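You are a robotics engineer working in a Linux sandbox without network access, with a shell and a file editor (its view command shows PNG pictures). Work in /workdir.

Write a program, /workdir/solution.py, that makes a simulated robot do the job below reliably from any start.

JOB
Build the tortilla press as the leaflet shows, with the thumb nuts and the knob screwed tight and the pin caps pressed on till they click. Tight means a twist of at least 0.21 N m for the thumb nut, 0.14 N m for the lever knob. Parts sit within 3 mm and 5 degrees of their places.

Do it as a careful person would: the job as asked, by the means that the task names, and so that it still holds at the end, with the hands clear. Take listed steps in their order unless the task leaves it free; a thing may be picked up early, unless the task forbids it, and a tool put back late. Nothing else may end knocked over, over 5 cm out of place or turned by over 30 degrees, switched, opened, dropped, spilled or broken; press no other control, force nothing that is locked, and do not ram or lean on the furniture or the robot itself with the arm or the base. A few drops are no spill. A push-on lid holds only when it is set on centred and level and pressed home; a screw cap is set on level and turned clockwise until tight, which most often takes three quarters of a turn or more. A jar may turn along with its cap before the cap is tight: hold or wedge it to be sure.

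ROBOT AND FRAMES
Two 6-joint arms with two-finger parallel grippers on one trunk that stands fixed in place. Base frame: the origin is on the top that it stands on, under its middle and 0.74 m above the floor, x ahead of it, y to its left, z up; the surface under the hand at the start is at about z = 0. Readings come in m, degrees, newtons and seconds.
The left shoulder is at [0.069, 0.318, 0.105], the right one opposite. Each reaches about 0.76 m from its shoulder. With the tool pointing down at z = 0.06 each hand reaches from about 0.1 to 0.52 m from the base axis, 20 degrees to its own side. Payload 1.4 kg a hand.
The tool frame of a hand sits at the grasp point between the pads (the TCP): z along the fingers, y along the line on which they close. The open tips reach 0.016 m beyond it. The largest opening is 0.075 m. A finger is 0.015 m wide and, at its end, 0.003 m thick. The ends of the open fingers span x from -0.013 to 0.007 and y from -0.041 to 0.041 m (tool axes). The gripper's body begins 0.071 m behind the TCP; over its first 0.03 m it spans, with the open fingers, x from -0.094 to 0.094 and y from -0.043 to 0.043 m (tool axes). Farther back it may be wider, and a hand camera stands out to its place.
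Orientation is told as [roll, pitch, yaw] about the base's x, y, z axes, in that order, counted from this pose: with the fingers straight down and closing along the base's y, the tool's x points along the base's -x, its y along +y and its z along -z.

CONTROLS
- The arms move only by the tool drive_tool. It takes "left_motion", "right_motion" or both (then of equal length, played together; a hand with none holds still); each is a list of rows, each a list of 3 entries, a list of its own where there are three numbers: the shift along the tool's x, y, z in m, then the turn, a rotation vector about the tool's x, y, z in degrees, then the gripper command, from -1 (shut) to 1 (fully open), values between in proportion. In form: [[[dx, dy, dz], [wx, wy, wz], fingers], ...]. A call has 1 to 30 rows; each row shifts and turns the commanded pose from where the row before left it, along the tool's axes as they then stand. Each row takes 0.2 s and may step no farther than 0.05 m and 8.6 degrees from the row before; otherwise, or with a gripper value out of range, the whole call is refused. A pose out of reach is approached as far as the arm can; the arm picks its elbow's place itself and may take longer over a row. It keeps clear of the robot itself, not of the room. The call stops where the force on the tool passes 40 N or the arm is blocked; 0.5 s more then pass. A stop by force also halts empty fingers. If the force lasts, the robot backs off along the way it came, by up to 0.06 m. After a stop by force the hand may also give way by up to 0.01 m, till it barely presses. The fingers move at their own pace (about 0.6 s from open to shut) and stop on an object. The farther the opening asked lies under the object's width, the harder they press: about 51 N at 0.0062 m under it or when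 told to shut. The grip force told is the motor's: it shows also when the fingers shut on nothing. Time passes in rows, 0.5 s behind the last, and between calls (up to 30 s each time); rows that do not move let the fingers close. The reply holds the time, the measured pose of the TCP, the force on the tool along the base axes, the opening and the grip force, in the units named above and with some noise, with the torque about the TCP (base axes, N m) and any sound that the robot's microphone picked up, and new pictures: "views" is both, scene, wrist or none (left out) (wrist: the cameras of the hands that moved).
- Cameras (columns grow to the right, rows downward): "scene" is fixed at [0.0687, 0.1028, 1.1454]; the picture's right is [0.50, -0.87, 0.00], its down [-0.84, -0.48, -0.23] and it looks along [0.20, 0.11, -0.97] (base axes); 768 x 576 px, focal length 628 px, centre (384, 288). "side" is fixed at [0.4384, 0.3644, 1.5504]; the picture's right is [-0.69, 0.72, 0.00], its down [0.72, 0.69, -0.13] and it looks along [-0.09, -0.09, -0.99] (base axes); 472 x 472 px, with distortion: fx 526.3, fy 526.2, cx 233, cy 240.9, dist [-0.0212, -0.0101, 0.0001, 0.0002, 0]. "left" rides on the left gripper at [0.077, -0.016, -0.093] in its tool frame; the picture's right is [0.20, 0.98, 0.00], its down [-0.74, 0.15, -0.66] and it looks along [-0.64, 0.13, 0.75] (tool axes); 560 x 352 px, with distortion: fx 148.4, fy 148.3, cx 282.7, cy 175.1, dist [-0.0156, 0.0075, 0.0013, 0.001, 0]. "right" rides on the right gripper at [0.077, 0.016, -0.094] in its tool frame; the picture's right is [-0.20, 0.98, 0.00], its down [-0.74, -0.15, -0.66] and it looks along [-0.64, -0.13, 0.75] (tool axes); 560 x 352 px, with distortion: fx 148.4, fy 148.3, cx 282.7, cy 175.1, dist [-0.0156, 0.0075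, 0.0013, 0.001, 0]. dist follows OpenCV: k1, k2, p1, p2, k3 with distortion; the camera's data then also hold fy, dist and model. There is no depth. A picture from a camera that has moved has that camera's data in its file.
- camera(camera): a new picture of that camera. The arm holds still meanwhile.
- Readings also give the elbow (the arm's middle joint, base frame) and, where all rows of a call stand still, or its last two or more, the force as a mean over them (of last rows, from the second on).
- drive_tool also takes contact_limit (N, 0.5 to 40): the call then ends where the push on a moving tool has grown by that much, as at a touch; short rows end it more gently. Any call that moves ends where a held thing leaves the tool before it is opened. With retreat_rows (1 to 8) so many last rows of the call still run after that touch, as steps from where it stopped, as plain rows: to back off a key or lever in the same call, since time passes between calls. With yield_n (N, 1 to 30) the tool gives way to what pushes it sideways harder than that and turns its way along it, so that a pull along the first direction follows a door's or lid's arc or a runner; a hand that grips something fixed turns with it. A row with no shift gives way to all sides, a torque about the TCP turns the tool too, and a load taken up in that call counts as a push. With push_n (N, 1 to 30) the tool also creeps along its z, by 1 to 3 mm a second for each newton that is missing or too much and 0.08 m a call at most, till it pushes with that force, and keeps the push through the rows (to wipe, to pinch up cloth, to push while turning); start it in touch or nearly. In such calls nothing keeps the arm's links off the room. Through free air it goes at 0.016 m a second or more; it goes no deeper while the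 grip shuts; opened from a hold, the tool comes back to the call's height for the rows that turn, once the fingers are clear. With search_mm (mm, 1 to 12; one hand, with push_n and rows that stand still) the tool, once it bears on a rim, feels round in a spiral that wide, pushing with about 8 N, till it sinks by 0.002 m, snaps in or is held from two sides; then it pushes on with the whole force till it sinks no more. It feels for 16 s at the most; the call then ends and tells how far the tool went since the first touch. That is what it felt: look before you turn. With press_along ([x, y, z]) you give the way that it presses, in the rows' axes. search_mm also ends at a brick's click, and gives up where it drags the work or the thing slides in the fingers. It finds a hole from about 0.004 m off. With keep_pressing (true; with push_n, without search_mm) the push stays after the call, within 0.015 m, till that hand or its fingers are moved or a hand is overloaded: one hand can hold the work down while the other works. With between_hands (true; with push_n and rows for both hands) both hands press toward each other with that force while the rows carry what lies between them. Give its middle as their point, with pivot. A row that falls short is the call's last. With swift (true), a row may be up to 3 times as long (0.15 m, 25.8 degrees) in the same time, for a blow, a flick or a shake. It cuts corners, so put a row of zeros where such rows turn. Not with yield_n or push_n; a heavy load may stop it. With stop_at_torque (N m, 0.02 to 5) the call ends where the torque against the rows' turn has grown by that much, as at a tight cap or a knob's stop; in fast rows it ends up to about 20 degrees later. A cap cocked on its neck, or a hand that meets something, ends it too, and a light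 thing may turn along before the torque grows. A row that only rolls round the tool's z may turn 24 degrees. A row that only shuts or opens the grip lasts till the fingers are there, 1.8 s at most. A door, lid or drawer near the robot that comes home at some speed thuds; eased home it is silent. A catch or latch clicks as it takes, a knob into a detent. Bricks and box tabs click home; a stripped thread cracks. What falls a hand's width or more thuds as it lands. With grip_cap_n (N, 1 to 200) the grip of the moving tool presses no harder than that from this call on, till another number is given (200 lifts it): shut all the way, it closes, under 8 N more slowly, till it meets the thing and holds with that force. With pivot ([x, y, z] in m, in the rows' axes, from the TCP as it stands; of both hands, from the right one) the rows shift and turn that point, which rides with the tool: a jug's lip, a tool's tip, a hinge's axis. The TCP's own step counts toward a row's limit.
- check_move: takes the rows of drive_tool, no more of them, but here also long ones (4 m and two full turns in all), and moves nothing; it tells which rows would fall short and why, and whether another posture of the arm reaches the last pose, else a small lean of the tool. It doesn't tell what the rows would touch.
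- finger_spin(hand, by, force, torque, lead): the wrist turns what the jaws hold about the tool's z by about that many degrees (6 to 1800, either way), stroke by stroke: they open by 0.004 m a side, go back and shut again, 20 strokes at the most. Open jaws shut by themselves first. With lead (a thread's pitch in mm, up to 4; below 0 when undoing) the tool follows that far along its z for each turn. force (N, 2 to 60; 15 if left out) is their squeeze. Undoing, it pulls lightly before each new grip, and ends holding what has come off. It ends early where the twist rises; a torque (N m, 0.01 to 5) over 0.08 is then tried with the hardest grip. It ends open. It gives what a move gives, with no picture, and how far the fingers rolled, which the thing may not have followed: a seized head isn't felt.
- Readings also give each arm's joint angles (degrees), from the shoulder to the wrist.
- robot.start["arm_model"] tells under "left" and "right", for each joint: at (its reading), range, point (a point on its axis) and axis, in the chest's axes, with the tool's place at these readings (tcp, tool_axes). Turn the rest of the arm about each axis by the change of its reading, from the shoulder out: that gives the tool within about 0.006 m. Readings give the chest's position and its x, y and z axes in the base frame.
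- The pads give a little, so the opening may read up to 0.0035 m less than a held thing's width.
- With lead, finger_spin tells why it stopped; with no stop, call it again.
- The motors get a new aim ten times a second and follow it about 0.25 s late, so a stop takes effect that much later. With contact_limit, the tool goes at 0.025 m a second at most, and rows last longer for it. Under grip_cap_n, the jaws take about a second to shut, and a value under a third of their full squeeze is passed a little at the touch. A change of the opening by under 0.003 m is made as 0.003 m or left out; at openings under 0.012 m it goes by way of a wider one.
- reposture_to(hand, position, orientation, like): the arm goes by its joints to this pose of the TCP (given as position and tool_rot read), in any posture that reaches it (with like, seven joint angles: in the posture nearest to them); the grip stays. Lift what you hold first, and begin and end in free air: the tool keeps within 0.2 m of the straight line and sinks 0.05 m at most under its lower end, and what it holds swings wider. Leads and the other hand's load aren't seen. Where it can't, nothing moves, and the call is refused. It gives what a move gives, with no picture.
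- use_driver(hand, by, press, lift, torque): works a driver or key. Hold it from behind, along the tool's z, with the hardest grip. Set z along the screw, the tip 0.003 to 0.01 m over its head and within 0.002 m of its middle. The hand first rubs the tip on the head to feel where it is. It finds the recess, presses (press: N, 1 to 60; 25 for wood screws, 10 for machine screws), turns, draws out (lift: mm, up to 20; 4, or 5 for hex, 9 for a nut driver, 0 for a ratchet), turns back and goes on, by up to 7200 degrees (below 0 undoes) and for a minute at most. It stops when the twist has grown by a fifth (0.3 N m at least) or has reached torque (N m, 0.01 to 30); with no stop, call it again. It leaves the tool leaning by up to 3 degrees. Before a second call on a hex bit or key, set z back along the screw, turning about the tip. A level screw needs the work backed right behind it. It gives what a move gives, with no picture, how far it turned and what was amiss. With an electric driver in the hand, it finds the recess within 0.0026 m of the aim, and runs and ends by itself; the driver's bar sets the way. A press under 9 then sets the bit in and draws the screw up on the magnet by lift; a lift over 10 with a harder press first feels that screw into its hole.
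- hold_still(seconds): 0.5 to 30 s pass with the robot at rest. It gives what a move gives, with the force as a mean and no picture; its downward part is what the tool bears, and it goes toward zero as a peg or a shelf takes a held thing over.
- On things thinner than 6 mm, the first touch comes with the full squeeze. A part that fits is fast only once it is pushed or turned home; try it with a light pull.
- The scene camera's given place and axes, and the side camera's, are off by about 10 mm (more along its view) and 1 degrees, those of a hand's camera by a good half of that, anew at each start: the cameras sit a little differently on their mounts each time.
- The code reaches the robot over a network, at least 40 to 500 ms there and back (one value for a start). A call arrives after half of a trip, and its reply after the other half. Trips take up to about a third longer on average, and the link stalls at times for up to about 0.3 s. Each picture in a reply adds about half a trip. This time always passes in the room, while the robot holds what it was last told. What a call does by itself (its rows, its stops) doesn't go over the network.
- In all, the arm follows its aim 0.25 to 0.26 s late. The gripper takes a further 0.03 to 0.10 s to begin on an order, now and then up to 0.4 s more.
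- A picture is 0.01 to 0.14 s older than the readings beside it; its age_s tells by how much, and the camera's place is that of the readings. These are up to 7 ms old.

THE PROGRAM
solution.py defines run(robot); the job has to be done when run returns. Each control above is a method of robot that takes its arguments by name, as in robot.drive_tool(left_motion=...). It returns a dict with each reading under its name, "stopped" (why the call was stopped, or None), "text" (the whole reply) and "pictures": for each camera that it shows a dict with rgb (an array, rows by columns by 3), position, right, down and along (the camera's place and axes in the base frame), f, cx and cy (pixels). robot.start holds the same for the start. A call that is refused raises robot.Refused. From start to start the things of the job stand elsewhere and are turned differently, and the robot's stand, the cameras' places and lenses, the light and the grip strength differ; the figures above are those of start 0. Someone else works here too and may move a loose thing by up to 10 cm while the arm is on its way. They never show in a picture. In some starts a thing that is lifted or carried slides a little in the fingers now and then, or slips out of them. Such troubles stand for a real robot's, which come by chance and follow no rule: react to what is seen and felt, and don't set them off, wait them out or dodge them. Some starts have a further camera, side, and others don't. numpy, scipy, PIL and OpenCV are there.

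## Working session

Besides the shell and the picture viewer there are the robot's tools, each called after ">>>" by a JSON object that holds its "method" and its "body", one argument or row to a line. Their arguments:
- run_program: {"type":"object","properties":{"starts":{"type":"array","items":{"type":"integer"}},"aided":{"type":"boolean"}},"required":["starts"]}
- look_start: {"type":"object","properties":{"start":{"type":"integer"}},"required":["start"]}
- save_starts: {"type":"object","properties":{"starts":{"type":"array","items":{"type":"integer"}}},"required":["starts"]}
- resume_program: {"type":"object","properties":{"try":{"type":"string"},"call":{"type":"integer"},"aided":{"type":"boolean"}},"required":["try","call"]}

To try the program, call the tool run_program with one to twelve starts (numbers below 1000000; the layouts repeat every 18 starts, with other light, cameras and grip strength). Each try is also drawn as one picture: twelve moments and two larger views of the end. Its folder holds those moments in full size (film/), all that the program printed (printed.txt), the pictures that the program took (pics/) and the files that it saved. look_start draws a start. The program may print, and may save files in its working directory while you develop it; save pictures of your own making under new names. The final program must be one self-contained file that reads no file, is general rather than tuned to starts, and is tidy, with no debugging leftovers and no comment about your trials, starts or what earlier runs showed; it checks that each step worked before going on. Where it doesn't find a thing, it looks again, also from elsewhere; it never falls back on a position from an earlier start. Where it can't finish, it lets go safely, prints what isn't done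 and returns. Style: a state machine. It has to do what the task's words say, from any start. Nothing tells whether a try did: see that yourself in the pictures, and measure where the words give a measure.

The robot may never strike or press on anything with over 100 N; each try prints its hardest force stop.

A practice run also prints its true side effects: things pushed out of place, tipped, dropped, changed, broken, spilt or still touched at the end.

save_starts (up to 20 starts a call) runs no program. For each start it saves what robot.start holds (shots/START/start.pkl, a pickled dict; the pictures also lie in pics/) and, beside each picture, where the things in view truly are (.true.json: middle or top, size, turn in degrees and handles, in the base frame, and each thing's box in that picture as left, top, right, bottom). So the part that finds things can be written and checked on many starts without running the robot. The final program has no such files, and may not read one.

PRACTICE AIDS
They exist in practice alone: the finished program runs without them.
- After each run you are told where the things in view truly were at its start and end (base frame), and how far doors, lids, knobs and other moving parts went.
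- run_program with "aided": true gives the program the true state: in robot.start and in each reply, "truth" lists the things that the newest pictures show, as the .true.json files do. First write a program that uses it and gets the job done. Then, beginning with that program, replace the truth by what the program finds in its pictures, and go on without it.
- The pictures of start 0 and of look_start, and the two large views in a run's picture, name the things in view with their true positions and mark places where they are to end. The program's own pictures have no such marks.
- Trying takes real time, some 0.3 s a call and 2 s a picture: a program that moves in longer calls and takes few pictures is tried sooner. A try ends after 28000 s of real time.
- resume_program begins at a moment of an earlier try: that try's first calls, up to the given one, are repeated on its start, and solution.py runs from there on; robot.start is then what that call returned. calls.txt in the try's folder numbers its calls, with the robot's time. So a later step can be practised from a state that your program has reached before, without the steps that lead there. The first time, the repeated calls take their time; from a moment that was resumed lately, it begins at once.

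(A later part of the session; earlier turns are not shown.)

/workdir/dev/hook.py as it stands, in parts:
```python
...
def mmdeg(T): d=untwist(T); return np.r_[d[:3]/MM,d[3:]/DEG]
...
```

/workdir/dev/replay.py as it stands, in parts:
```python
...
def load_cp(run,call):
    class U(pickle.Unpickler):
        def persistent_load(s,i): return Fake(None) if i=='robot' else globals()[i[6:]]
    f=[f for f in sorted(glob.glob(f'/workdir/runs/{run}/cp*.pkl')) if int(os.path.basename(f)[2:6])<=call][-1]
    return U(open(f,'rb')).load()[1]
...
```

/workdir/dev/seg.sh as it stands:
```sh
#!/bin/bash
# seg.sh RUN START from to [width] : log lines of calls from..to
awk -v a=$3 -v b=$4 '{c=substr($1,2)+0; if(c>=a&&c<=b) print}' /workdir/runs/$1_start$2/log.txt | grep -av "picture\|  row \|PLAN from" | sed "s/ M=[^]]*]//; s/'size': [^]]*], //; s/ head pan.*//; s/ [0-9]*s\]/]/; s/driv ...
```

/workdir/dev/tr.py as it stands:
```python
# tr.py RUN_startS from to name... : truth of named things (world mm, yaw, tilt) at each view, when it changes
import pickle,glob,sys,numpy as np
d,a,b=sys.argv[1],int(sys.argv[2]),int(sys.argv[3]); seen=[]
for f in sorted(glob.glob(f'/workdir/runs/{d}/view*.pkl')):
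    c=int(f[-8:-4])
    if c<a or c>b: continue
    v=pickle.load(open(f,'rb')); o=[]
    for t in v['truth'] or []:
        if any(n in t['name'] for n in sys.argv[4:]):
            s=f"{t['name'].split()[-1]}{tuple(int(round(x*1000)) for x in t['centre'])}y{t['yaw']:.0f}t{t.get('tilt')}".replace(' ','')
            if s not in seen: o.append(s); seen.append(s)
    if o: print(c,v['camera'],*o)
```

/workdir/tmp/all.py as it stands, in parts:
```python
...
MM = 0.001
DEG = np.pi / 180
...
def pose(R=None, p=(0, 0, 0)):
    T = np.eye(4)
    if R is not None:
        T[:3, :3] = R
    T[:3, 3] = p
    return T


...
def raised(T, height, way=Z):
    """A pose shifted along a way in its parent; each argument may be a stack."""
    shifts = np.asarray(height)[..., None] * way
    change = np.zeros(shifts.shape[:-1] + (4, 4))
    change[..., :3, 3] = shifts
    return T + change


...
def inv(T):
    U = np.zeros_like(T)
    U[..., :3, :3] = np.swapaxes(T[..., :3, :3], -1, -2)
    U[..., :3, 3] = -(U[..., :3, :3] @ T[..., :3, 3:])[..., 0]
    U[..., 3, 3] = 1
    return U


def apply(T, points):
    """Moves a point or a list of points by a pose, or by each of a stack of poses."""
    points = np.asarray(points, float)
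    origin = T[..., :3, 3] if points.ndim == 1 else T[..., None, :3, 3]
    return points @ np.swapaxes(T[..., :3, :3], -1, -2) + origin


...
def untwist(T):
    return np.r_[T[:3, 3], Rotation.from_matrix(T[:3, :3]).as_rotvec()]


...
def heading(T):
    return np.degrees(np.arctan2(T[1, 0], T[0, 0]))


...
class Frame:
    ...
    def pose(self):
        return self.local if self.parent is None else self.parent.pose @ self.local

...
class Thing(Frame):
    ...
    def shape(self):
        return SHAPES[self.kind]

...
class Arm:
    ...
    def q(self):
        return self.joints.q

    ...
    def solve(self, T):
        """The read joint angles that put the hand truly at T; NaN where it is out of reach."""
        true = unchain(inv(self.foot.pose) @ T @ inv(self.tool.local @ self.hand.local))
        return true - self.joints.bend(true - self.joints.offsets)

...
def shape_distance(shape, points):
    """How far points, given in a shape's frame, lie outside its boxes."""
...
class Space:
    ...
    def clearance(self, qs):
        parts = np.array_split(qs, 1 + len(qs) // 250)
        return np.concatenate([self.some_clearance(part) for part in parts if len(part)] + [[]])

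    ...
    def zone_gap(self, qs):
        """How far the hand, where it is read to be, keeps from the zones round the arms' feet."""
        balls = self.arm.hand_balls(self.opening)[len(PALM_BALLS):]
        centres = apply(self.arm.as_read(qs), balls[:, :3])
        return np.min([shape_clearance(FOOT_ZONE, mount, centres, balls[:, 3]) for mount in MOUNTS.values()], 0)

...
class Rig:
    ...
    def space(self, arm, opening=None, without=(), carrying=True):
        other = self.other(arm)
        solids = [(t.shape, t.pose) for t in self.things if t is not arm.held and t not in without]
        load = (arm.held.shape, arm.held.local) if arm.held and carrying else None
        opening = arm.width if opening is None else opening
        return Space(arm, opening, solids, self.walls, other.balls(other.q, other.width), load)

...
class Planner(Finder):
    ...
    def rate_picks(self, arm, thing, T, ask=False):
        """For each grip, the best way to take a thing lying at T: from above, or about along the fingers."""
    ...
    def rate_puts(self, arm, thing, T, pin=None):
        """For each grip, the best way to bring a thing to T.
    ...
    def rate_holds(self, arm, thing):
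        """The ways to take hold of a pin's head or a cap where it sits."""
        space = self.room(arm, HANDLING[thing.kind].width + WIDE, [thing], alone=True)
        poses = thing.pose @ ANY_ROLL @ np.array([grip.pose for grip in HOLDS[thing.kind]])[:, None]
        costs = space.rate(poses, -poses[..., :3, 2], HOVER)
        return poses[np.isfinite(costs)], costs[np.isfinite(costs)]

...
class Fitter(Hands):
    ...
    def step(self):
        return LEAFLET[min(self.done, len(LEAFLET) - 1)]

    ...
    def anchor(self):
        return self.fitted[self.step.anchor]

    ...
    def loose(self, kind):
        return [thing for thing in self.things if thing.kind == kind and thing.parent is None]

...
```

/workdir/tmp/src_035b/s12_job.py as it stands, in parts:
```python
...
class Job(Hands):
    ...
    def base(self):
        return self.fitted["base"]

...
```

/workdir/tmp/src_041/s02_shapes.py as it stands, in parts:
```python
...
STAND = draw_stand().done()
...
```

```bash
cd /workdir/dev; export OMP_NUM_THREADS=1; grep -n "STAND\|FOOT_ZONE" -A3 ../src/s02_shapes.py | head -50; cat > t_85.py <<'E'
from replay import *
job=load_cp('042_start85',103); arm=job.arms[0]; sp=job.space(arm)
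print(arm.hand.pose[:3,3], arm.held.pose[:3,3], heading(arm.held.pose))
for d in (0,0.25,0.5,0.75,1,1.5,2):
  row=[]
  for z in (0,0.01,0.03,0.06):
    T=raised(arm.hand.pose,1,np.array([0.03*d,0.0137*d,z-0.006])); q=arm.solve(T); load=apply(T@arm.held.local,arm.held.shape.skeleton)
    row.append(f"{sp.clearance(q[None])[0]/MM:.1f}/{shape_distance(STAND,load).min()/MM:.1f}/z{sp.zone_gap(q[None])[0]/MM:.0f}")
  print(d,*row)
E
python t_85.py; grep -n "hinge" ../runs/042_start85/log.txt | grep "see\|SCAN" | head -20 | cut -c1-220
```

```text
261:STAND = draw_stand().done()
262-# The room round an arm's foot, in its mount, that the robot keeps its hands out of.
263:FOOT_ZONE = Shape(20).prism(oblong(-45, 39, -101, 101), -97, -42).lathe([(59, -42), (59, 25)], (5, 0)).done()
264-
265-# The lines of the two fingers that a hand's camera sees, with y counted outward from the pad.
266-FINGER_LINES = {
[0.1452 0.3853 0.0408] [0.145  0.3854 0.0062] 90.57225024886854
0 0.3/22.4/z15 -2.6/12.4/z15 -22.6/-7.6/z16 -20.0/-5.0/z21
0.25 0.3/22.4/z23 -2.6/12.4/z23 -22.6/-7.6/z23 -20.0/-5.0/z29
0.5 0.3/22.4/z31 -2.6/12.4/z31 -22.0/-7.0/z31 -20.0/-5.0/z36
0.75 0.3/22.4/z39 -2.5/12.5/z39 -19.1/-4.1/z39 -20.0/-5.0/z40
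1 0.3/23.8/z40 -0.2/14.8/z40 -19.1/-4.1/z40 -19.9/-4.9/z40
1.5 0.3/27.1/z40 2.8/17.8/z40 -6.9/8.2/z40 -6.9/8.2/z40
2 0.3/34.7/z40 10.3/28.1/z40 8.2/23.2/z40 8.2/23.2/z40
4:[3 2s] SCAN found [('base', [293.0, 61.0]), ('leaflet', [612.0, 86.0]), ('fork', [216.0, -145.0]), ('pad', [283.0, -233.0]), ('rest', [388.0, 246.0]), ('nut', [184.0, 213.0]), ('nut', [102.0, -179.0]), ('nut', [390.0, 
16:[4 2s] SCAN found [('plate', [441.0, 437.0]), ('hinge', [175.0, 401.0]), ('knob', [454.0, -267.0])] missing ['lever'] 1.7s
22:[7 16s]    see hinge OK 0.58/504 d [ 0.3 -0.2  1.6  0.3 -0.1 -0.1] sd [0.19 0.31 0.55 0.13 0.14 0.14] 0.04s
53:[11 24s]    see hinge OK 0.44/73 d [ 0.1 -0.1  0.3  0.1 -0.  -0. ] sd [0.68 0.67 1.08 0.16 0.13 0.16] 0.04s
70:[12 24s]    see hinge OK 0.59/213 d [-0.  0. -0. -0. -0.  0.] sd [0.46 0.44 1.56 0.21 0.13 0.13] 0.05s
101:[18 52s]    see hinge OK 0.45/100 d [ 0.  -0.   0.3  0.  -0.  -0. ] sd [0.55 0.57 0.49 0.13 0.11 0.16] 0.04s
115:[21 62s]    see hinge OK 0.49/204 d [-0.1  0.2  0.3  0.  -0.   0. ] sd [0.44 0.39 0.6  0.12 0.22 0.14] 0.06s
133:[25 72s]    see hinge OK 0.50/382 d [-0.1  0.1  0.1  0.  -0.   0. ] sd [0.36 0.23 0.33 0.11 0.09 0.12] 0.06s
147:[28 86s]    see hinge OK 0.24/29 d [ 0.  -0.1 -0.1 -0.   0.  -0. ] sd [0.92 1.1  0.9  0.19 0.12 0.18] 0.03s
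158:[28 86s] SCAN found [] missing ['hinge'] 0.7s
174:[30 89s] SCAN found [] missing ['hinge'] 0.8s
190:[32 94s] SCAN found [] missing ['hinge'] 0.7s
210:[34 97s] SCAN found [] missing ['hinge'] 1.3s
285:[64 176s] SCAN found [] missing ['hinge'] 1.3s
294:[67 188s] SCAN found [] missing ['hinge'] 0.5s
303:[71 202s] SCAN found [] missing ['hinge'] 0.5s
320:[74 212s] SCAN found [] missing ['hinge'] 1.5s
334:[75 212s] SCAN found [] missing ['hinge'] 0.9s
350:[77 222s] SCAN found [('hinge', [176.0, 399.0])] missing [] 1.1s
355:[79 228s]    see hinge OK 0.55/311 d [-0.1 -0.2 -0.  -0.   0.   0. ] sd [0.2  0.35 0.39 0.11 0.09 0.13] 0.05s
```

```bash
cd /workdir/dev; sed -n 245,262p ../src/s02_shapes.py; sed -n 143,158p ../runs/042_start85/log.txt | cut -c1-200; ls ../runs/042_start85/ov002[5-9]*
```

```text
SHAPES = {
    "base": draw_base().done(),
    "fork": draw_bracket(73, FORK_STUD_Y, FORK_HOLE_Z, sharp=95).done(),
    "hinge": draw_bracket(83.9, HINGE_STUD_Y, HINGE_HOLE_Z).done(),
    "plate": draw_plate().done(),
    "lever": draw_lever().done(),
    "pad": draw_pad().done(),
    "nut": draw_nut().done(),
    "knob": draw_knob().done(),
    "pin": draw_pin().done(),
    "cap": draw_cap().done(),
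    "rest": draw_rest().done(),
    "leaflet": draw_leaflet().done(),
}
STAND = draw_stand().done()
# The room round an arm's foot, in its mount, that the robot keeps its hands out of.
[27 84s] drive_tool r n=28 p=[ 259.25 -188.46  125.82] lag=[-1.74 -1.67  1.81] dq=[-0.3  -0.32 -0.17  0.69 -0.11  0.13] F=[1.7, 0.4, 2.3] M=[-0.11, 0.07, 0.03] w=75.0/0.2   head pan, tilt: [-3.6, 62.0
[28 86s] picture right crept 0.3 
[28 86s]    see base OK 0.50/283 d [-0.4 -0.2 -0.2 -0.   0.1  0. ] sd [0.61 0.8  0.45 0.15 0.19 0.18] 0.05s
[28 86s]    see plate OK 0.54/52 d [-0.   0.1  0.2  0.  -0.   0. ] sd [1.26 0.89 0.82 0.13 0.2  0.18] 0.04s
[28 86s]    see hinge OK 0.24/29 d [ 0.  -0.1 -0.1 -0.   0.  -0. ] sd [0.92 1.1  0.9  0.19 0.12 0.18] 0.03s
[28 86s] FORGET hinge [176.2  398.32  24.85]
[28 86s]    see fork OK 0.60/524 d [-0.1 -0.2 -0.   0.  -0.   0.1] sd [0.41 0.24 0.4  0.13 0.11 0.19] 0.05s
[28 86s]    see pin NO 0.13/6 d [ 0. -0. -0. -0.  0. -0.] sd [0.72 0.67 0.55 0.12 0.13 0.42] 0.03s
[28 86s]    see nut NO 0.33/6 d [ 0. -0. -0. -0. -0. -0.] sd [0.71 0.63 0.58 0.11 0.14 0.3 ] 0.02s
[28 86s]    see nut OK 0.62/116 d [ 0.  -0.2  0.  -0.  -0.   0. ] sd [0.45 0.4  0.4  0.11 0.12 0.3 ] 0.03s
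[28 86s]    see nut OK 0.66/154 d [ 0.2 -0.5 -0.   0.   0.  -0. ] sd [0.38 0.3  0.38 0.1  0.11 0.3 ] 0.03s
[28 86s]    see nut NO 0.31/10 d [-0.  0. -0.  0.  0.  0.] sd [0.67 0.62 0.53 0.1  0.11 0.3 ] 0.02s
[28 86s]    see cap OK 0.55/53 0.55/53 0.54/53 d [ 0.   0.  -0.   0.   0.   0.1] sd [0.32 0.43 0.31 0.1  0.11 1.25] 0.12s
[28 86s]    see cap OK 0.52/59 0.52/59 0.52/59 d [-0.2  0.3  0.   0.   0.   2.1] sd [0.43 0.61 0.3  0.1  0.11 3.52] 0.08s
[28 86s]    see leaflet OK 0.71/341 d [-0.2  0.5 -0.1 -0.  -0.   0.1] sd [4.19 4.24 4.09 1.02 1.01 1.05] 0.08s
[28 86s] SCAN found [] missing ['hinge'] 0.7s
../runs/042_start85/ov0025_560.jpg
../runs/042_start85/ov0028_560.jpg
```

```bash
cd /workdir/dev; grep -n "def draw_stand" -A16 ../src/s02_shapes.py; sed -n 140,215p ../src/s02_shapes.py
```

```text
237:def draw_stand():
238-    """The robot's fixed parts in the base frame."""
239-    shape = Shape(20).lathe([(52, 0), (52, 115)]).lathe([(25, 115), (25, 400)], (-8, 0))
240-    shape.prism(oblong(-120, 20, -60, 60), 400, 700)
241-    for y in (-300, 300):
242-        shape.prism(oblong(22, 98, y - 103, y + 103), 27, 66)
243-        shape.lathe([(45, 0), (45, 110)], (60, y))
244-    return shape
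245-
246-
247-SHAPES = {
248-    "base": draw_base().done(),
249-    "fork": draw_bracket(73, FORK_STUD_Y, FORK_HOLE_Z, sharp=95).done(),
250-    "hinge": draw_bracket(83.9, HINGE_STUD_Y, HINGE_HOLE_Z).done(),
251-    "plate": draw_plate().done(),
252-    "lever": draw_lever().done(),
253-    "pad": draw_pad().done(),
                enter = np.maximum(np.where(rate < 0, at, -1).max(1), 0)
                hidden[i] = enter < np.minimum(np.where(rate >= 0, at, 9).min(1), far[i] - 0.3 * MM)
        return hidden


BOARD_TOP, STUD_TOP, FOOT = 26.0, 41.0, 4.0
FORK_X, FORK_STUD_Y, FORK_HOLE_Z = -118.0, 57.0, 78.0
HINGE_X, HINGE_STUD_Y, HINGE_HOLE_Z = 118.0, 68.0, 36.0
EAR_INSIDE, EAR_OUTSIDE, EAR_ABOVE_HOLE = 14.9, 18.7, 13.0
PLATE_HOLE_X, RIB_TOP, PEGS_X, PEG_TOP = 118.0, 50.0, -10.0, 62.0
PAD_TOP = 17.0
LEVER_HOLE_X, LEVER_HOLE_Z, LEVER_TOP, LEVER_STUD_X, LEVER_STUD_TOP = -110.0, 11.0, 22.0, 106.5, 33.0
SHANK, PIN_HEAD, CAP_HALF = 53.0, 17.0, 9.0
STUDS = [(x, side * y) for x, y in ((FORK_X, FORK_STUD_Y), (HINGE_X, HINGE_STUD_Y))
         for side in (1, -1)]


def stud(shape, centre, bottom, top, radius=2.8):
    profile = [(radius, bottom), (radius, top - 1), (radius - 0.8, top)]
    return shape.lathe(profile, centre, sharp=95, unseen=(0,))


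def draw_base():
    shape = Shape(2.5).prism(oblong(-145.1, 145.1, -95.1, 95.1, 3.8), 5.2, BOARD_TOP, fillet=2.6)
    for side in (-1, 1):
        shape.prism(oblong(-140, 140, *sorted((side * 75, side * 94.5))), -0.5, 5.2, fillet=2, unseen=(1,))
    shape.circle(82, (0, 0), BOARD_TOP, 1, kind=LINE, corners=96)
    for centre in STUDS:
        stud(shape, centre, BOARD_TOP, STUD_TOP)
    return shape


def draw_bracket(reach, stud_y, hole_z, **foot):
    shape = Shape().prism(oblong(-18, 18, -reach, reach, 5.2), 0.6, FOOT, **foot)
    ear = oblong(FOOT, hole_z + EAR_ABOVE_HOLE, -13.8, 13.8, (4.7, 0, 0, 4.7))
    for side in (-1, 1):
        shape.circle(3.8, (0, side * stud_y), FOOT, 1)
        shape.prism(ear, side * EAR_INSIDE, side * EAR_OUTSIDE, "y")
        shape.circle(4.8, (hole_z, 0), side * EAR_INSIDE, -side, "y")
        shape.circle(4.8, (hole_z, 0), side * EAR_OUTSIDE, side, "y")
    return shape


def draw_plate():
    shape = Shape(2).prism(oblong(-90, 90, -90, 90, 12), 0.9, 17.2, rounding=12)
    shape.prism(oblong(18, RIB_TOP, -75, 132, (4.7, 4.7, 0, 4.7)), -14.1, 14.1, "y", fillet=0.6)
    for side in (-1, 1):
        shape.circle(4.4, (HINGE_HOLE_Z, PLATE_HOLE_X), side * 14.1, side, "y")
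        stud(shape, (PEGS_X + side * 25, 0), RIB_TOP, PEG_TOP, 3.75)
    return shape


def draw_lever():
    shape = Shape().prism(oblong(0.4, LEVER_TOP + 0.2, -123.5, 123.5, 5), -14, 14, "y", fillet=0.5)
    for side in (-1, 1):
        shape.circle(4.3, (LEVER_HOLE_Z, LEVER_HOLE_X), side * 14, side, "y")
    return stud(shape, (LEVER_STUD_X, 0), LEVER_TOP, LEVER_STUD_TOP)


def draw_pad():
    shape = Shape().prism(oblong(-40, 40, -14, 14, 5), 0.7, PAD_TOP, rounding=5)
    return shape.circle(4.65, (-25, 0), PAD_TOP, 1).circle(4.65, (25, 0), PAD_TOP, 1)


def draw_nut():
    shape = Shape().lathe([(13.75, 5), (13.75, 14.6)], fillet=0.75)
    return shape.lathe([(8.5, 0.4), (8.5, 5)], unseen=(1,)).circle(3.1, (0, 0), 15.2, 1, corners=12)


def draw_knob():
    head = [(17.7, 16.3), (17.7, 28.2), (16.5, 30.6), (9.2, 33.7), (1, 34)]
    return Shape().lathe([(10.6, 0.3), (10.6, 16.3)], unseen=(1,)).lathe(head, sharp=70, fillet=0.6)


def draw_pin():
    """Its origin lies under the head; the shank points along -y."""
```

View /workdir/runs/042_start85/ov0028_560.jpg

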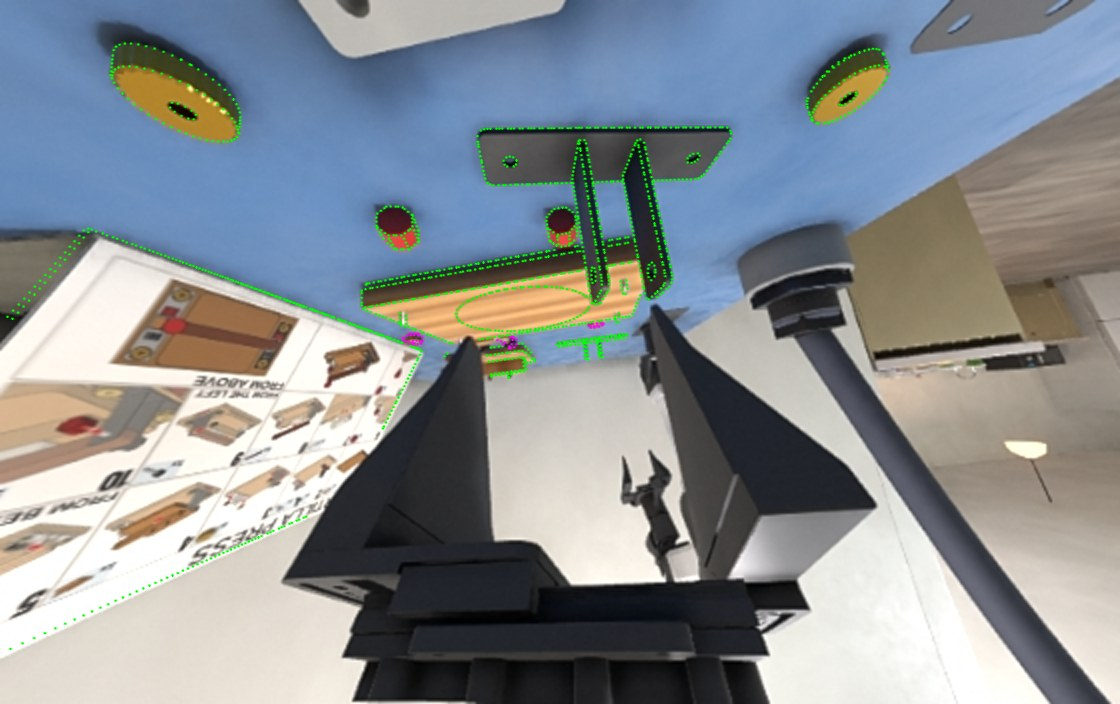

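```bash
cd /workdir; bash dev/seg.sh 042 89 420 470 190 | grep -v "see \(base\|leaf\|rest\|cap\|pin\|knob\|lever\|pad\|plate\)" | head -120; python dev/tr.py 042_start89 420 470 nut | tail -20
```

```text
[420] ASK right [73. 45. -19. 39. 40. -52.] every row is in reach
[421] ASK right [73. 45. -19. 39. 40. -52.] right hand would fall short: row 16 (row 16: the arm would meet the robots body; short by 0.02 m and 0.0 degrees; anoth
[421] MOVE right 3.67 [126.01 221.49 7.79] way [0.5 -0.5 0.71] grip [5. -5. 20. -141. 58. 58.] 1.7s
[421] STATE fetch thumb nut 4
[422] r n=27 p=[145.65 198.44 49.17] lag=[-3.68 -0.22 4.02] dq=[0.28 -0.59 0.26 -0.01 0.28 0.51] F=[-0.9, -4.0, 0.2] w=40.9/0.1 
[423] see nut MOVED 0.25/65 0.31/66 0.34/62 d [3.5 -0.2 -1. -0.1 -0.1 -0. ] sd [0.86 1.2 0.54 0.19 0.21 0.26] 0.13s
[424] r n=14 p=[144.79 203.12 42.7 ] lag=[-3.59 1.03 2.61] dq=[0.37 -0.22 -0.11 0.01 0.09 0.51] F=[-0.4, 0.1, 0.8] w=40.9/0.0 
[425] r n=14 p=[145.98 202.65 40.19] lag=[-0.49 0.23 0.11] dq=[0.31 -0.07 -0.26 0.16 0.24 0.26] F=[0.6, 0.6, 0.8] w=40.9/0.0 
[426] see nut OK 0.27/78 0.30/74 0.39/77 d [-0.3 0.4 -0.1 -0. -0. 0. ] sd [0.86 1.08 0.48 0.19 0.21 0.26] 0.17s
[427] r n=4 p=[136.69 214.29 24.89] lag=[-0.2 -0.43 2.45] dq=[0.18 -0.32 -0.25 0.34 0.69 0.32] F=[0.3, -3.0, 0.2] w=40.9/0.2 
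[428] r n=14 p=[133.54 215.89 19.21] lag=[-0.38 -0.57 -1.12] dq=[0.34 -0.07 -0.05 0.04 0.16 0.47] F=[0.1, -0.8, -0.2] w=40.9/0.1 
[429] r n=14 p=[133.33 217.29 21.1 ] lag=[-0.58 0.83 0.78] dq=[0.38 -0.07 -0.19 -0.03 0.31 0.46] F=[0.6, 0.7, 0.6] w=40.9/0.1 
[430] r n=14 p=[133.88 216.34 20. ] lag=[0.32 -0.17 -0.32] dq=[0.38 0.05 -0.4 0.3 0.15 0.29] F=[-0.2, -0.4, 0.0] w=40.9/0.1 
[431] r n=2 p=[133.7 216.6 19.99] lag=[0.26 0.17 -0.06] dq=[0.33 0.08 -0.41 0.23 0.24 0.28] F=[-0.7, 1.0, -0.1] w=26.7/54.1 {grip_cap_n: 200} 
[432] r n=6 p=[149.65 199.2 39.19] lag=[-0.37 -0.11 -5.47] dq=[0.5 0.71 0. 0.02 -0.42 0.7 ] F=[1.4, 4.5, -0.6] w=26.7/53.5 
[433] see nut MOVED 0.21/76 0.38/83 0.39/85 d [0.2 -0.4 -2.3 0.1 0.4 -0. ] sd [1.07 1.27 0.48 1.12 1.07 0.15] 0.17s
[433] STATE fit thumb nut 4
[434] r n=20 p=[460.79 147.97 69.25] lag=[-3.03 -0.93 -0.34] dq=[0.51 -0.11 0.3 1.02 0.21 0.19] F=[-7.5, -8.1, -3.2] w=26.7/54.3 
[435] see nut OK 0.43/80 0.42/81 0.43/67 d [-0. -0. -0.1 -0.3 -0.3 -0. ] sd [0.85 1.12 0.4 0.96 0.93 0.15] 0.12s
[436] r n=14 p=[463.96 145.59 67.43] lag=[0.34 -1.64 -2.3 ] dq=[0.16 0.24 0.23 0.52 0.4 0.44] F=[-4.7, -3.3, -0.4] w=26.7/54.2 
[437] r n=14 p=[464.39 145.81 68.45] lag=[-0.94 0.16 -1.29] dq=[0.36 0.04 0.8 0.1 0.04 0.48] F=[0.8, 1.6, -0.3] w=26.7/53.9 
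[438] r n=14 p=[463.17 146.59 67.71] lag=[-0.57 -0.54 -2.01] dq=[0.28 0.38 0.34 0.67 0.29 0.55] F=[-3.6, -3.3, -2.3] w=26.7/53.6 
[439] see nut OK 0.44/79 0.44/79 0.42/67 d [-0.1 0. -0. -0.1 -0. -0. ] sd [0.75 1.02 0.36 0.88 0.85 0.15] 0.14s
[440] r n=14 p=[465.47 146.46 72.63] lag=[1.09 0.05 2.88] dq=[0.29 0.18 0.17 0.62 0.01 0.4 ] F=[-0.2, -0.5, -0.4] w=26.7/53.8 
[441] r n=14 p=[463.72 146.8 68.82] lag=[-1.23 0.85 -0.94] dq=[0.46 0.11 0.61 0.3 -0.07 0.51] F=[1.1, 1.3, -1.0] w=26.7/53.6 
[442] see nut OK 0.42/79 0.45/80 0.38/92 d [-0.1 0.1 -0. -0. -0. -0. ] sd [0.68 0.96 0.33 0.82 0.8 0.15] 0.14s
[443] r n=14 p=[461.97 147.67 69.62] lag=[0.17 -0.92 -0.15] dq=[0.32 0.25 0.21 0.81 0.09 0.41] F=[-1.7, -1.0, -0.2] w=26.7/54.3 
[444] r n=14 p=[462.41 148.45 70.24] lag=[0.48 0. 0.47] dq=[0.25 0.03 0.68 0.26 0.27 0.47] F=[4.1, 3.0, 0.6] w=26.7/53.9 
[445] r n=14 p=[462.04 147.59 67.75] lag=[-1.63 0.68 -2.05] dq=[0.43 0.14 0.81 0.29 0.19 0.57] F=[-6.0, -6.1, -1.8] w=26.7/54.1 
[446] see nut OK 0.41/82 0.44/73 0.40/87 d [-0.1 0.1 -0.1 -0.1 -0.1 0. ] sd [0.63 0.91 0.31 0.76 0.74 0.15] 0.16s
[447] r n=14 p=[464.04 146.91 71.12] lag=[1.55 -0.74 1.3 ] dq=[0.26 0.17 0.44 0.48 0.16 0.38] F=[-0.8, -0.9, -0.5] w=26.7/53.9 
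[448] r n=14 p=[463.78 146.88 69.32] lag=[0.14 0.26 -0.51] dq=[0.3 0.26 0.45 0.41 0.15 0.42] F=[-0.1, 0.3, -1.1] w=26.7/54.0 
[448] WORK 10.5 [0.15 0.41 10.5 -0.01 -0.01 -0.04]
[449] r n=10 p=[463.46 146.69 58.66] lag=[0.47 -0.49 1.31] dq=[0.22 0.22 0.2 0.71 0.21 0.45] F=[-1.7, -1.3, -1.6] w=26.7/53.6 
[449] WORK -0.2 [0.24 0.05 -0.17 -0.07 0.05 -0.03]
[449] SHORT -0.2
[450] see nut OK 0.35/82 0.36/75 0.40/79 d [-0.1 0.1 -0. -0.1 -0.1 0. ] sd [0.6 0.88 0.29 0.71 0.7 0.15] 0.13s
[450] SITS insert True 0.8 [0.57 0.55 -0.03 -0.09 -0.02 -0.05]
[451] r n=4 p=[463.96 146.85 57.82] lag=[0.6 -0.2 -1.3] dq=[0.22 0.12 0.4 -0.22 0.28 0.44] F=[-3.9, -4.3, -1.2] w=34.7/0.0 
[452] r n=6 p=[463.65 147.44 95.7 ] lag=[-0.89 1.2 2.82] dq=[0.44 -0.39 0.61 -0.35 0.18 0.42] F=[5.7, 4.4, 1.1] w=34.7/0.0 
[453] see nut NO 0.12/83 d [-0.7 0. -0.4 -0. 0.1 -0. ] sd [1.05 1.12 0.8 0.92 0.82 0.2 ] 0.04s
[453] SITS check_seat True 0.8 [0.66 -0.43 -0.04 -0.04 0.07 -0.08]
[454] hold_still {seconds: 0.5} 
[454] CHECKPOINT fit done=5
[454] STATE tighten thumb nut 4
[455] r n=18 p=[273.13 -349.77 321.73] lag=[0.84 -0.22 2.38] dq=[0.45 0.44 -0.57 0.32 0.03 0.16] F=[1.7, 1.4, 3.9] w=34.7/0.1 
[456] l n=23 p=[466.56 155.1 80.93] lag=[-0.55 2.06 3.33] dq=[0.28 -0.56 0.18 0.13 -0.1 0.2 ] F=[0.1, 0.2, 0.3] w=41.3/0.1 
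[457] see nut NO 0.07/80 d [-0. 0.2 0.1 -0. -0. 0. ] sd [0.41 0.48 0.44 0.23 0.22 0.17] 0.03s
[458] l n=14 p=[466.65 151.88 71.83] lag=[-0.15 0.19 -1.75] dq=[-0.06 0.19 0.07 -0.05 0.19 -0.01] F=[0.5, 0.1, 0.1] w=41.3/0.1 
[459] see nut NO 0.05/79 d [-0.1 0.2 0.1 -0. -0. 0. ] sd [0.47 0.65 0.46 0.23 0.22 0.18] 0.03s
[460] l n=2 p=[466.27 151.11 61.14] lag=[-0.17 0.53 0.56] dq=[0.05 0.3 -0.32 0.4 0.06 -0.07] F=[5.6, -2.3, 1.0] w=41.3/0.0 
[461] l n=14 p=[466.4 150.86 58.65] lag=[-0.23 -0.37 1.08] dq=[0.01 0.22 -0.28 0.34 -0.13 -0.14] F=[-0.5, 0.6, -1.0] w=41.3/0.0 
[462] l n=14 p=[466.42 151.88 55.66] lag=[-0.23 0.63 -1.92] dq=[0.06 0.34 0. 0.07 -0.05 0.15] F=[0.6, -0.3, -0.1] w=41.3/0.1 
[463] l n=14 p=[467.09 151.9 58.7 ] lag=[0.27 0.13 1.08] dq=[0.03 0.23 -0.15 0.21 0.05 -0.09] F=[-1.4, 0.4, -1.2] w=41.3/0.0 
[464] l n=2 p=[467.12 151.89 58.8 ] lag=[0.15 0.23 0.32] dq=[0.06 0.24 -0.19 0.24 0.05 -0.06] F=[-1.6, 0.6, 0.2] w=14.2/54.2 {grip_cap_n: 200} 
[464] FORGET nut [467.51 153.13 44.01]
[464] TROUBLE the fingers closed to 0.0142 m on the nut
[464] STATE recover thumb nut 4
[465] l n=4 p=[466.41 152.08 59.22] lag=[-0.7 0.2 0.4] dq=[0.04 -0.08 0.32 -0.03 0.02 -0.03] F=[-2.7, 0.2, -0.3] w=22.1/0.1 
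[466] l n=6 p=[465.4 150.15 94.49] lag=[0.68 1.81 0.64] dq=[0.3 0.01 0.11 -0.08 0.01 0.24] F=[-2.1, 1.5, -0.4] w=22.1/0.0 
[467] l n=21 p=[105.93 630.15 225.89] lag=[0.29 0.98 -1.46] dq=[-0.14 0.55 -0.17 0.13 0.39 -0.21] F=[1.2, 2.3, 1.8] w=22.1/0.1 
[467] STATE choose thumb nut 4
[468] SCAN found [] missing [nut] 1.2s
[469] l n=18 p=[442.96 164.82 119.95] lag=[-0.03 1.07 2.91] dq=[0.1 -0.12 -0.24 0.37 0.13 0.33] F=[1.1, -1.0, 1.2] w=74.9/0.0 
[470] SCAN found [] missing [nut] 0.7s
423 right nut(135,232,8)y88t180 nut(240,188,37)y-171t0 nut(482,300,37)y-165t0 nut(246,301,37)y-24t0
433 right nut(150,214,26)y88t179
435 right nut(472,166,59)y10t180
439 right nut(476,164,57)y9t180
442 right nut(475,166,58)y9t180
446 right nut(475,165,57)y9t180
450 right nut(476,164,48)y9t179
453 right nut(475,165,38)y8t180
```

```bash
cd /workdir; for f in $(grep -l "left the tool" runs/0*/log.txt); do echo "== $f"; grep -n "left the tool" $f | cut -d: -f1 | while read n; do head -n $n $f | grep "drive_tool\|picture" | tail -n 5 | sed -E 's/ lag=.* w=/ w=/; s/head pan.*//' | cut -c1-150; echo; done; done 2>/dev/null | tail -70; ls runs | grep -c -E "^0(3[5-9]|4)"
```

```text
[357 913s] drive_tool l n=13 p=[478.12 113.57  58.31] w=0.3/0.1 {'swift': True, 'stop_at_torque': 0.25, 'grip_cap_n': 18} stopped in row 12 (left hand

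== runs/038_start48/log.txt
[365 895s] drive_tool l n=10 p=[455.6   14.88  52.76] w=25.5/15.6 {'swift': True, 'stop_at_torque': 0.25, 'grip_cap_n': 18}  
[366 898s] drive_tool l n=10 p=[458.94  20.4   53.93] w=41.5/0.1 {'swift': True}  
[367 902s] drive_tool l n=10 p=[456.5   14.84  51.24] w=25.5/16.4 {'swift': True, 'stop_at_torque': 0.25, 'grip_cap_n': 18}  
[368 906s] drive_tool l n=10 p=[459.07  21.    52.99] w=40.5/0.1 {'swift': True}  
[369 909s] drive_tool l n=10 p=[464.22   9.43  58.71] w=0.0/5.4 {'swift': True, 'stop_at_torque': 0.25, 'grip_cap_n': 18} stopped in row 8 (left hand)

== runs/038_start50/log.txt
[322 760s] drive_tool l n=13 p=[478.57 321.78  47.94] w=25.6/15.3 {'swift': True, 'stop_at_torque': 0.25, 'grip_cap_n': 18}  
[323 763s] drive_tool l n=12 p=[478.56 311.86  46.17] w=40.6/0.1 {'swift': True}  
[324 767s] drive_tool l n=13 p=[478.44 323.61  48.54] w=25.6/14.9 {'swift': True, 'stop_at_torque': 0.25, 'grip_cap_n': 18}  
[325 771s] drive_tool l n=12 p=[481.24 313.4   46.4 ] w=40.6/0.1 {'swift': True}  
[326 773s] drive_tool l n=13 p=[478.48 316.27  48.46] w=27.3/15.7 {'swift': True, 'stop_at_torque': 0.25, 'grip_cap_n': 18} stopped in row 4 (left han

== runs/038_start52/log.txt
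[229 609s] drive_tool l n=7 p=[ 235.03 -110.67   58.75] w=25.5/14.3 {'swift': True, 'stop_at_torque': 0.25, 'grip_cap_n': 18}  
[230 612s] drive_tool l n=7 p=[ 229.99 -113.52   59.96] w=41.3/0.0 {'swift': True}  
[231 615s] drive_tool l n=7 p=[ 233.3  -112.15   58.6 ] w=25.2/15.5 {'swift': True, 'stop_at_torque': 0.25, 'grip_cap_n': 18}  
[232 618s] drive_tool l n=7 p=[ 230.29 -113.39   59.44] w=41.3/0.0 {'swift': True}  
[233 623s] drive_tool l n=7 p=[ 220.31 -122.51   57.05] w=8.0/0.6 {'swift': True, 'stop_at_torque': 0.25, 'grip_cap_n': 18} stopped in row 7 (left han

[921 2375s] drive_tool l n=9 p=[480.98  -7.81  54.83] w=25.9/15.4 {'swift': True, 'stop_at_torque': 0.25, 'grip_cap_n': 18}  
[922 2378s] drive_tool l n=9 p=[480.28  -6.03  55.32] w=40.9/0.1 {'swift': True}  
[923 2382s] drive_tool l n=9 p=[482.76  -8.53  56.82] w=27.3/15.0 {'swift': True, 'stop_at_torque': 0.25, 'grip_cap_n': 18}  
[924 2385s] drive_tool l n=9 p=[480.39  -5.61  54.41] w=41.3/0.2 {'swift': True}  
[925 2390s] drive_tool l n=9 p=[476.11 -21.91  61.22] w=0.0/40.4 {'swift': True, 'stop_at_torque': 0.25, 'grip_cap_n': 18} stopped in row 9 (left hand

== runs/038_start53/log.txt
[154 373s] drive_tool l n=11 p=[250.07 304.71  51.54] w=25.4/14.8 {'swift': True, 'stop_at_torque': 0.25, 'grip_cap_n': 18}  
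[155 375s] drive_tool l n=10 p=[240.61 308.48  52.36] w=41.5/0.1 {'swift': True}  
[156 379s] drive_tool l n=11 p=[250.3  305.07  52.19] w=25.7/14.7 {'swift': True, 'stop_at_torque': 0.25, 'grip_cap_n': 18}  
[157 382s] drive_tool l n=10 p=[241.01 308.87  52.26] w=40.6/0.1 {'swift': True}  
[158 387s] drive_tool l n=11 p=[268.1  309.97  46.88] w=0.0/16.8 {'swift': True, 'stop_at_torque': 0.25, 'grip_cap_n': 18} stopped in row 11 (left han

== runs/039_start62/log.txt
[353 1047s] drive_tool l n=14 p=[458.07  37.15  22.14] w=41.2/0.0   
[354 1051s] drive_tool l n=14 p=[457.06  36.78  20.02] w=41.2/0.0   
[355 1055s] drive_tool l n=14 p=[458.55  35.76  22.74] w=41.2/0.0   
[356 1056s] drive_tool l n=2 p=[458.42  35.88  21.86] w=25.2/58.3 {'grip_cap_n': 200}  
[357 1059s] drive_tool l n=6 p=[454.47  38.05  52.39] w=0.0/32.0  stopped in row 6 (left hand): the held thing left the tool; the commanded pose is no

== runs/042_start74/log.txt
[457 1449s] drive_tool l n=4 p=[436.77 497.98  42.93] w=41.5/0.1   
[458 1453s] drive_tool l n=14 p=[435.35 498.53  35.75] w=41.5/0.0   
[459 1457s] drive_tool l n=14 p=[436.08 497.39  37.35] w=41.5/0.1   
[460 1458s] drive_tool l n=2 p=[436.28 497.79  37.56] w=27.9/53.2 {'grip_cap_n': 200}  
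[461 1461s] drive_tool l n=7 p=[437.11 497.    72.73] w=7.1/52.9  stopped in row 7 (left hand): the held thing left the tool; the commanded pose is no

== runs/042_start89/log.txt
[72 174s] drive_tool l n=14 p=[127.87 -76.5   77.1 ] w=51.2/0.0   
[73 175s] drive_tool l n=2 p=[127.96 -76.92  77.1 ] w=37.6/53.9 {'grip_cap_n': 200}  
[74 177s] drive_tool l n=7 p=[127.58 -76.9  108.79] w=37.6/54.5   
[75 178s] picture left crept 0.2 
[76 181s] drive_tool l n=16 p=[207.45  15.13 150.14] w=0.0/40.3  stopped in row 7 (left hand): the held thing left the tool; the commanded pose is now

[228 589s] drive_tool l n=4 p=[127.71 180.96  24.74] w=41.3/0.1   
[229 592s] drive_tool l n=14 p=[127.63 180.38  20.91] w=41.3/0.0   
[230 593s] drive_tool l n=2 p=[127.6  180.61  20.9 ] w=26.4/53.9 {'grip_cap_n': 200}  
[231 595s] drive_tool l n=6 p=[127.57 180.64  54.49] w=27.7/0.0   
[232 596s] picture left crept 0.3 stopped in row 1 (left hand): the held thing left the tool; the commanded pose is now the measured one

== runs/042_start93/log.txt
[470 1482s] drive_tool l n=14 p=[411.87 576.78  39.92] w=41.8/0.2   
[471 1486s] drive_tool l n=14 p=[411.63 576.1   35.57] w=41.8/0.1   
[472 1489s] drive_tool l n=14 p=[412.23 576.63  39.04] w=41.8/0.1   
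[473 1491s] drive_tool l n=2 p=[411.85 576.52  38.86] w=27.7/50.9 {'grip_cap_n': 200}  
[474 1493s] drive_tool l n=7 p=[415.15 577.72  81.61] w=0.0/39.7  stopped in row 7 (left hand): the held thing left the tool; the commanded pose is no

53
```

```bash
cd /workdir/dev; export OMP_NUM_THREADS=1; bash sum.sh 042 91 | tail -12 | cut -c1-600; cat > t_91.py <<'E'
from replay import *
job=load_cp('042_start91',803)
print(job.walls, job.step.name, [len(a.mishaps) for a in job.arms])
cap=job.loose('cap')[0]; T=job.anchor.pose@job.step.seat; print(cap.centre,T[:3,3])
for arm in job.arms:
    p=job.rate_picks(arm,cap,cap.pose); u=job.rate_puts(arm,cap,T); u2=job.rate_puts(arm,cap,T,job.pin)
    print(arm.name,'picks',np.isfinite(p.costs).sum(),p.costs.min(),'puts',np.isfinite(u.costs).sum(),u.costs.min(),'pairs',np.isfinite(u2.costs).sum(),u2.costs.min())
    h,c=job.rate_holds(arm,job.pin); print(' holds',len(h),c.min(initial=99))
    print(p.costs.round(1),u2.costs.round(1))
job2=load_cp('041_start73',9999); print(job2.walls, job2.base.centre, job.base.centre)
for j in (job,job2):
    for a in j.arms: print(a.name,mmdeg(inv(a.mount)@a.foot.pose) if 'mmdeg' in globals() else untwist(inv(a.mount)@a.foot.pose)/np.r_[[MM]*3,[DEG]*3],a.joints.offsets)
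E
python t_91.py
```

```text
== 042_start91 [803 2296s]
 36:R0.1 s-0.1/0.8 L0.8 [leverB] 59:R0.1 s0.2/1.0 L1.3 [hingeB] 87:R0.0 s-0.7/1.0 L1.0 T144x17 L1.3 [nut 1] 159:R0.1 s0.3/0.3 L0.2 T144x17 L0.5 [nut 2] 235:R0.1 s-0.5/0.6 L0.7 T180x14 L0.2 [nut 3] 322:R0.2 s-0.4/0.9 L1.0 T180x14 L0.5 [nut 4] 402:L0.9~ 426:R0.0 s2.1x7/2.6 L2.7 [plate] a0.03 a0.05 s0.6/0.1 RETAKEN a-0.24 a-0.06 507:R0.3 s0.7x7 L1.2 [hinge pin] 547:R3.5 s-0.1 (snap) L0.5 a0.49 a0.49 [hinge cap] 653:L9.9~ 679:R0.2 s0.5/1.4 L1.5 [wear pad] 709:R2.1~ 730:R0.5 s0.7x6/2.3 L1.3 [lever] a-0.06 a-0.08 767:R0.2 s0.5x6 L2.4 [lever pin]
  796 TROUBLE no grip takes the cap to its place
    RECOVER
  799 TROUBLE no grip takes the cap to its place
    RECOVER
  800 TROUBLE no grip takes the cap to its place
    RECOVER
  801 TROUBLE no grip takes the cap to its place
    RECOVER
  802 TROUBLE no grip takes the cap to its place
   
[0.7361 0.4587 0.9186] lever cap [4, 4]
[ 0.2626 -0.3975  0.0111] [ 0.2583 -0.2956  0.1043]
left picks 0 inf puts 0 inf pairs 0 inf
 holds 77 0.0003154513044837948
[inf inf inf inf inf inf inf inf inf inf inf inf inf inf inf inf inf inf] [inf inf inf inf inf inf inf inf inf inf inf inf inf inf inf inf inf inf]
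right picks 0 inf puts 11 0.016994391533606542 pairs 11 0.9748452973673192
 holds 19 0.13840775013751289
[inf inf inf inf inf inf inf inf inf inf inf inf inf inf inf inf inf inf] [inf inf 3.8 3.8 inf inf inf inf inf 5.1 2.3 1.8 1.7 1.4 1.1 1.  1.2 1. ]
[0.7362 0.4581 0.9314] [ 0.3674 -0.2454  0.0204] [ 0.3704 -0.2485  0.0205]
left [ 8.2452 -0.0044 -2.2563 -0.0188 -0.5015 -0.0642] [-0.0637 -0.1779 -0.4493  2.0157  2.1698 -0.6744]
right [ 5.3414  0.2307 -0.4844 -0.0152 -1.0901  0.0638] [ 0.0637  0.5251  0.0685 -0.2727  1.3557 -1.3715]
left [ 5.1143  3.4715 -2.5517  0.0221 -0.5665 -0.0299] [-0.0289 -0.0267 -0.5312  2.0684  2.1659 -0.6009]
right [ 2.8414  4.2092 -1.2556 -0.0578 -1.0779  0.0393] [ 0.0375  0.3378  0.0208 -0.0901  1.371  -1.5417]
```

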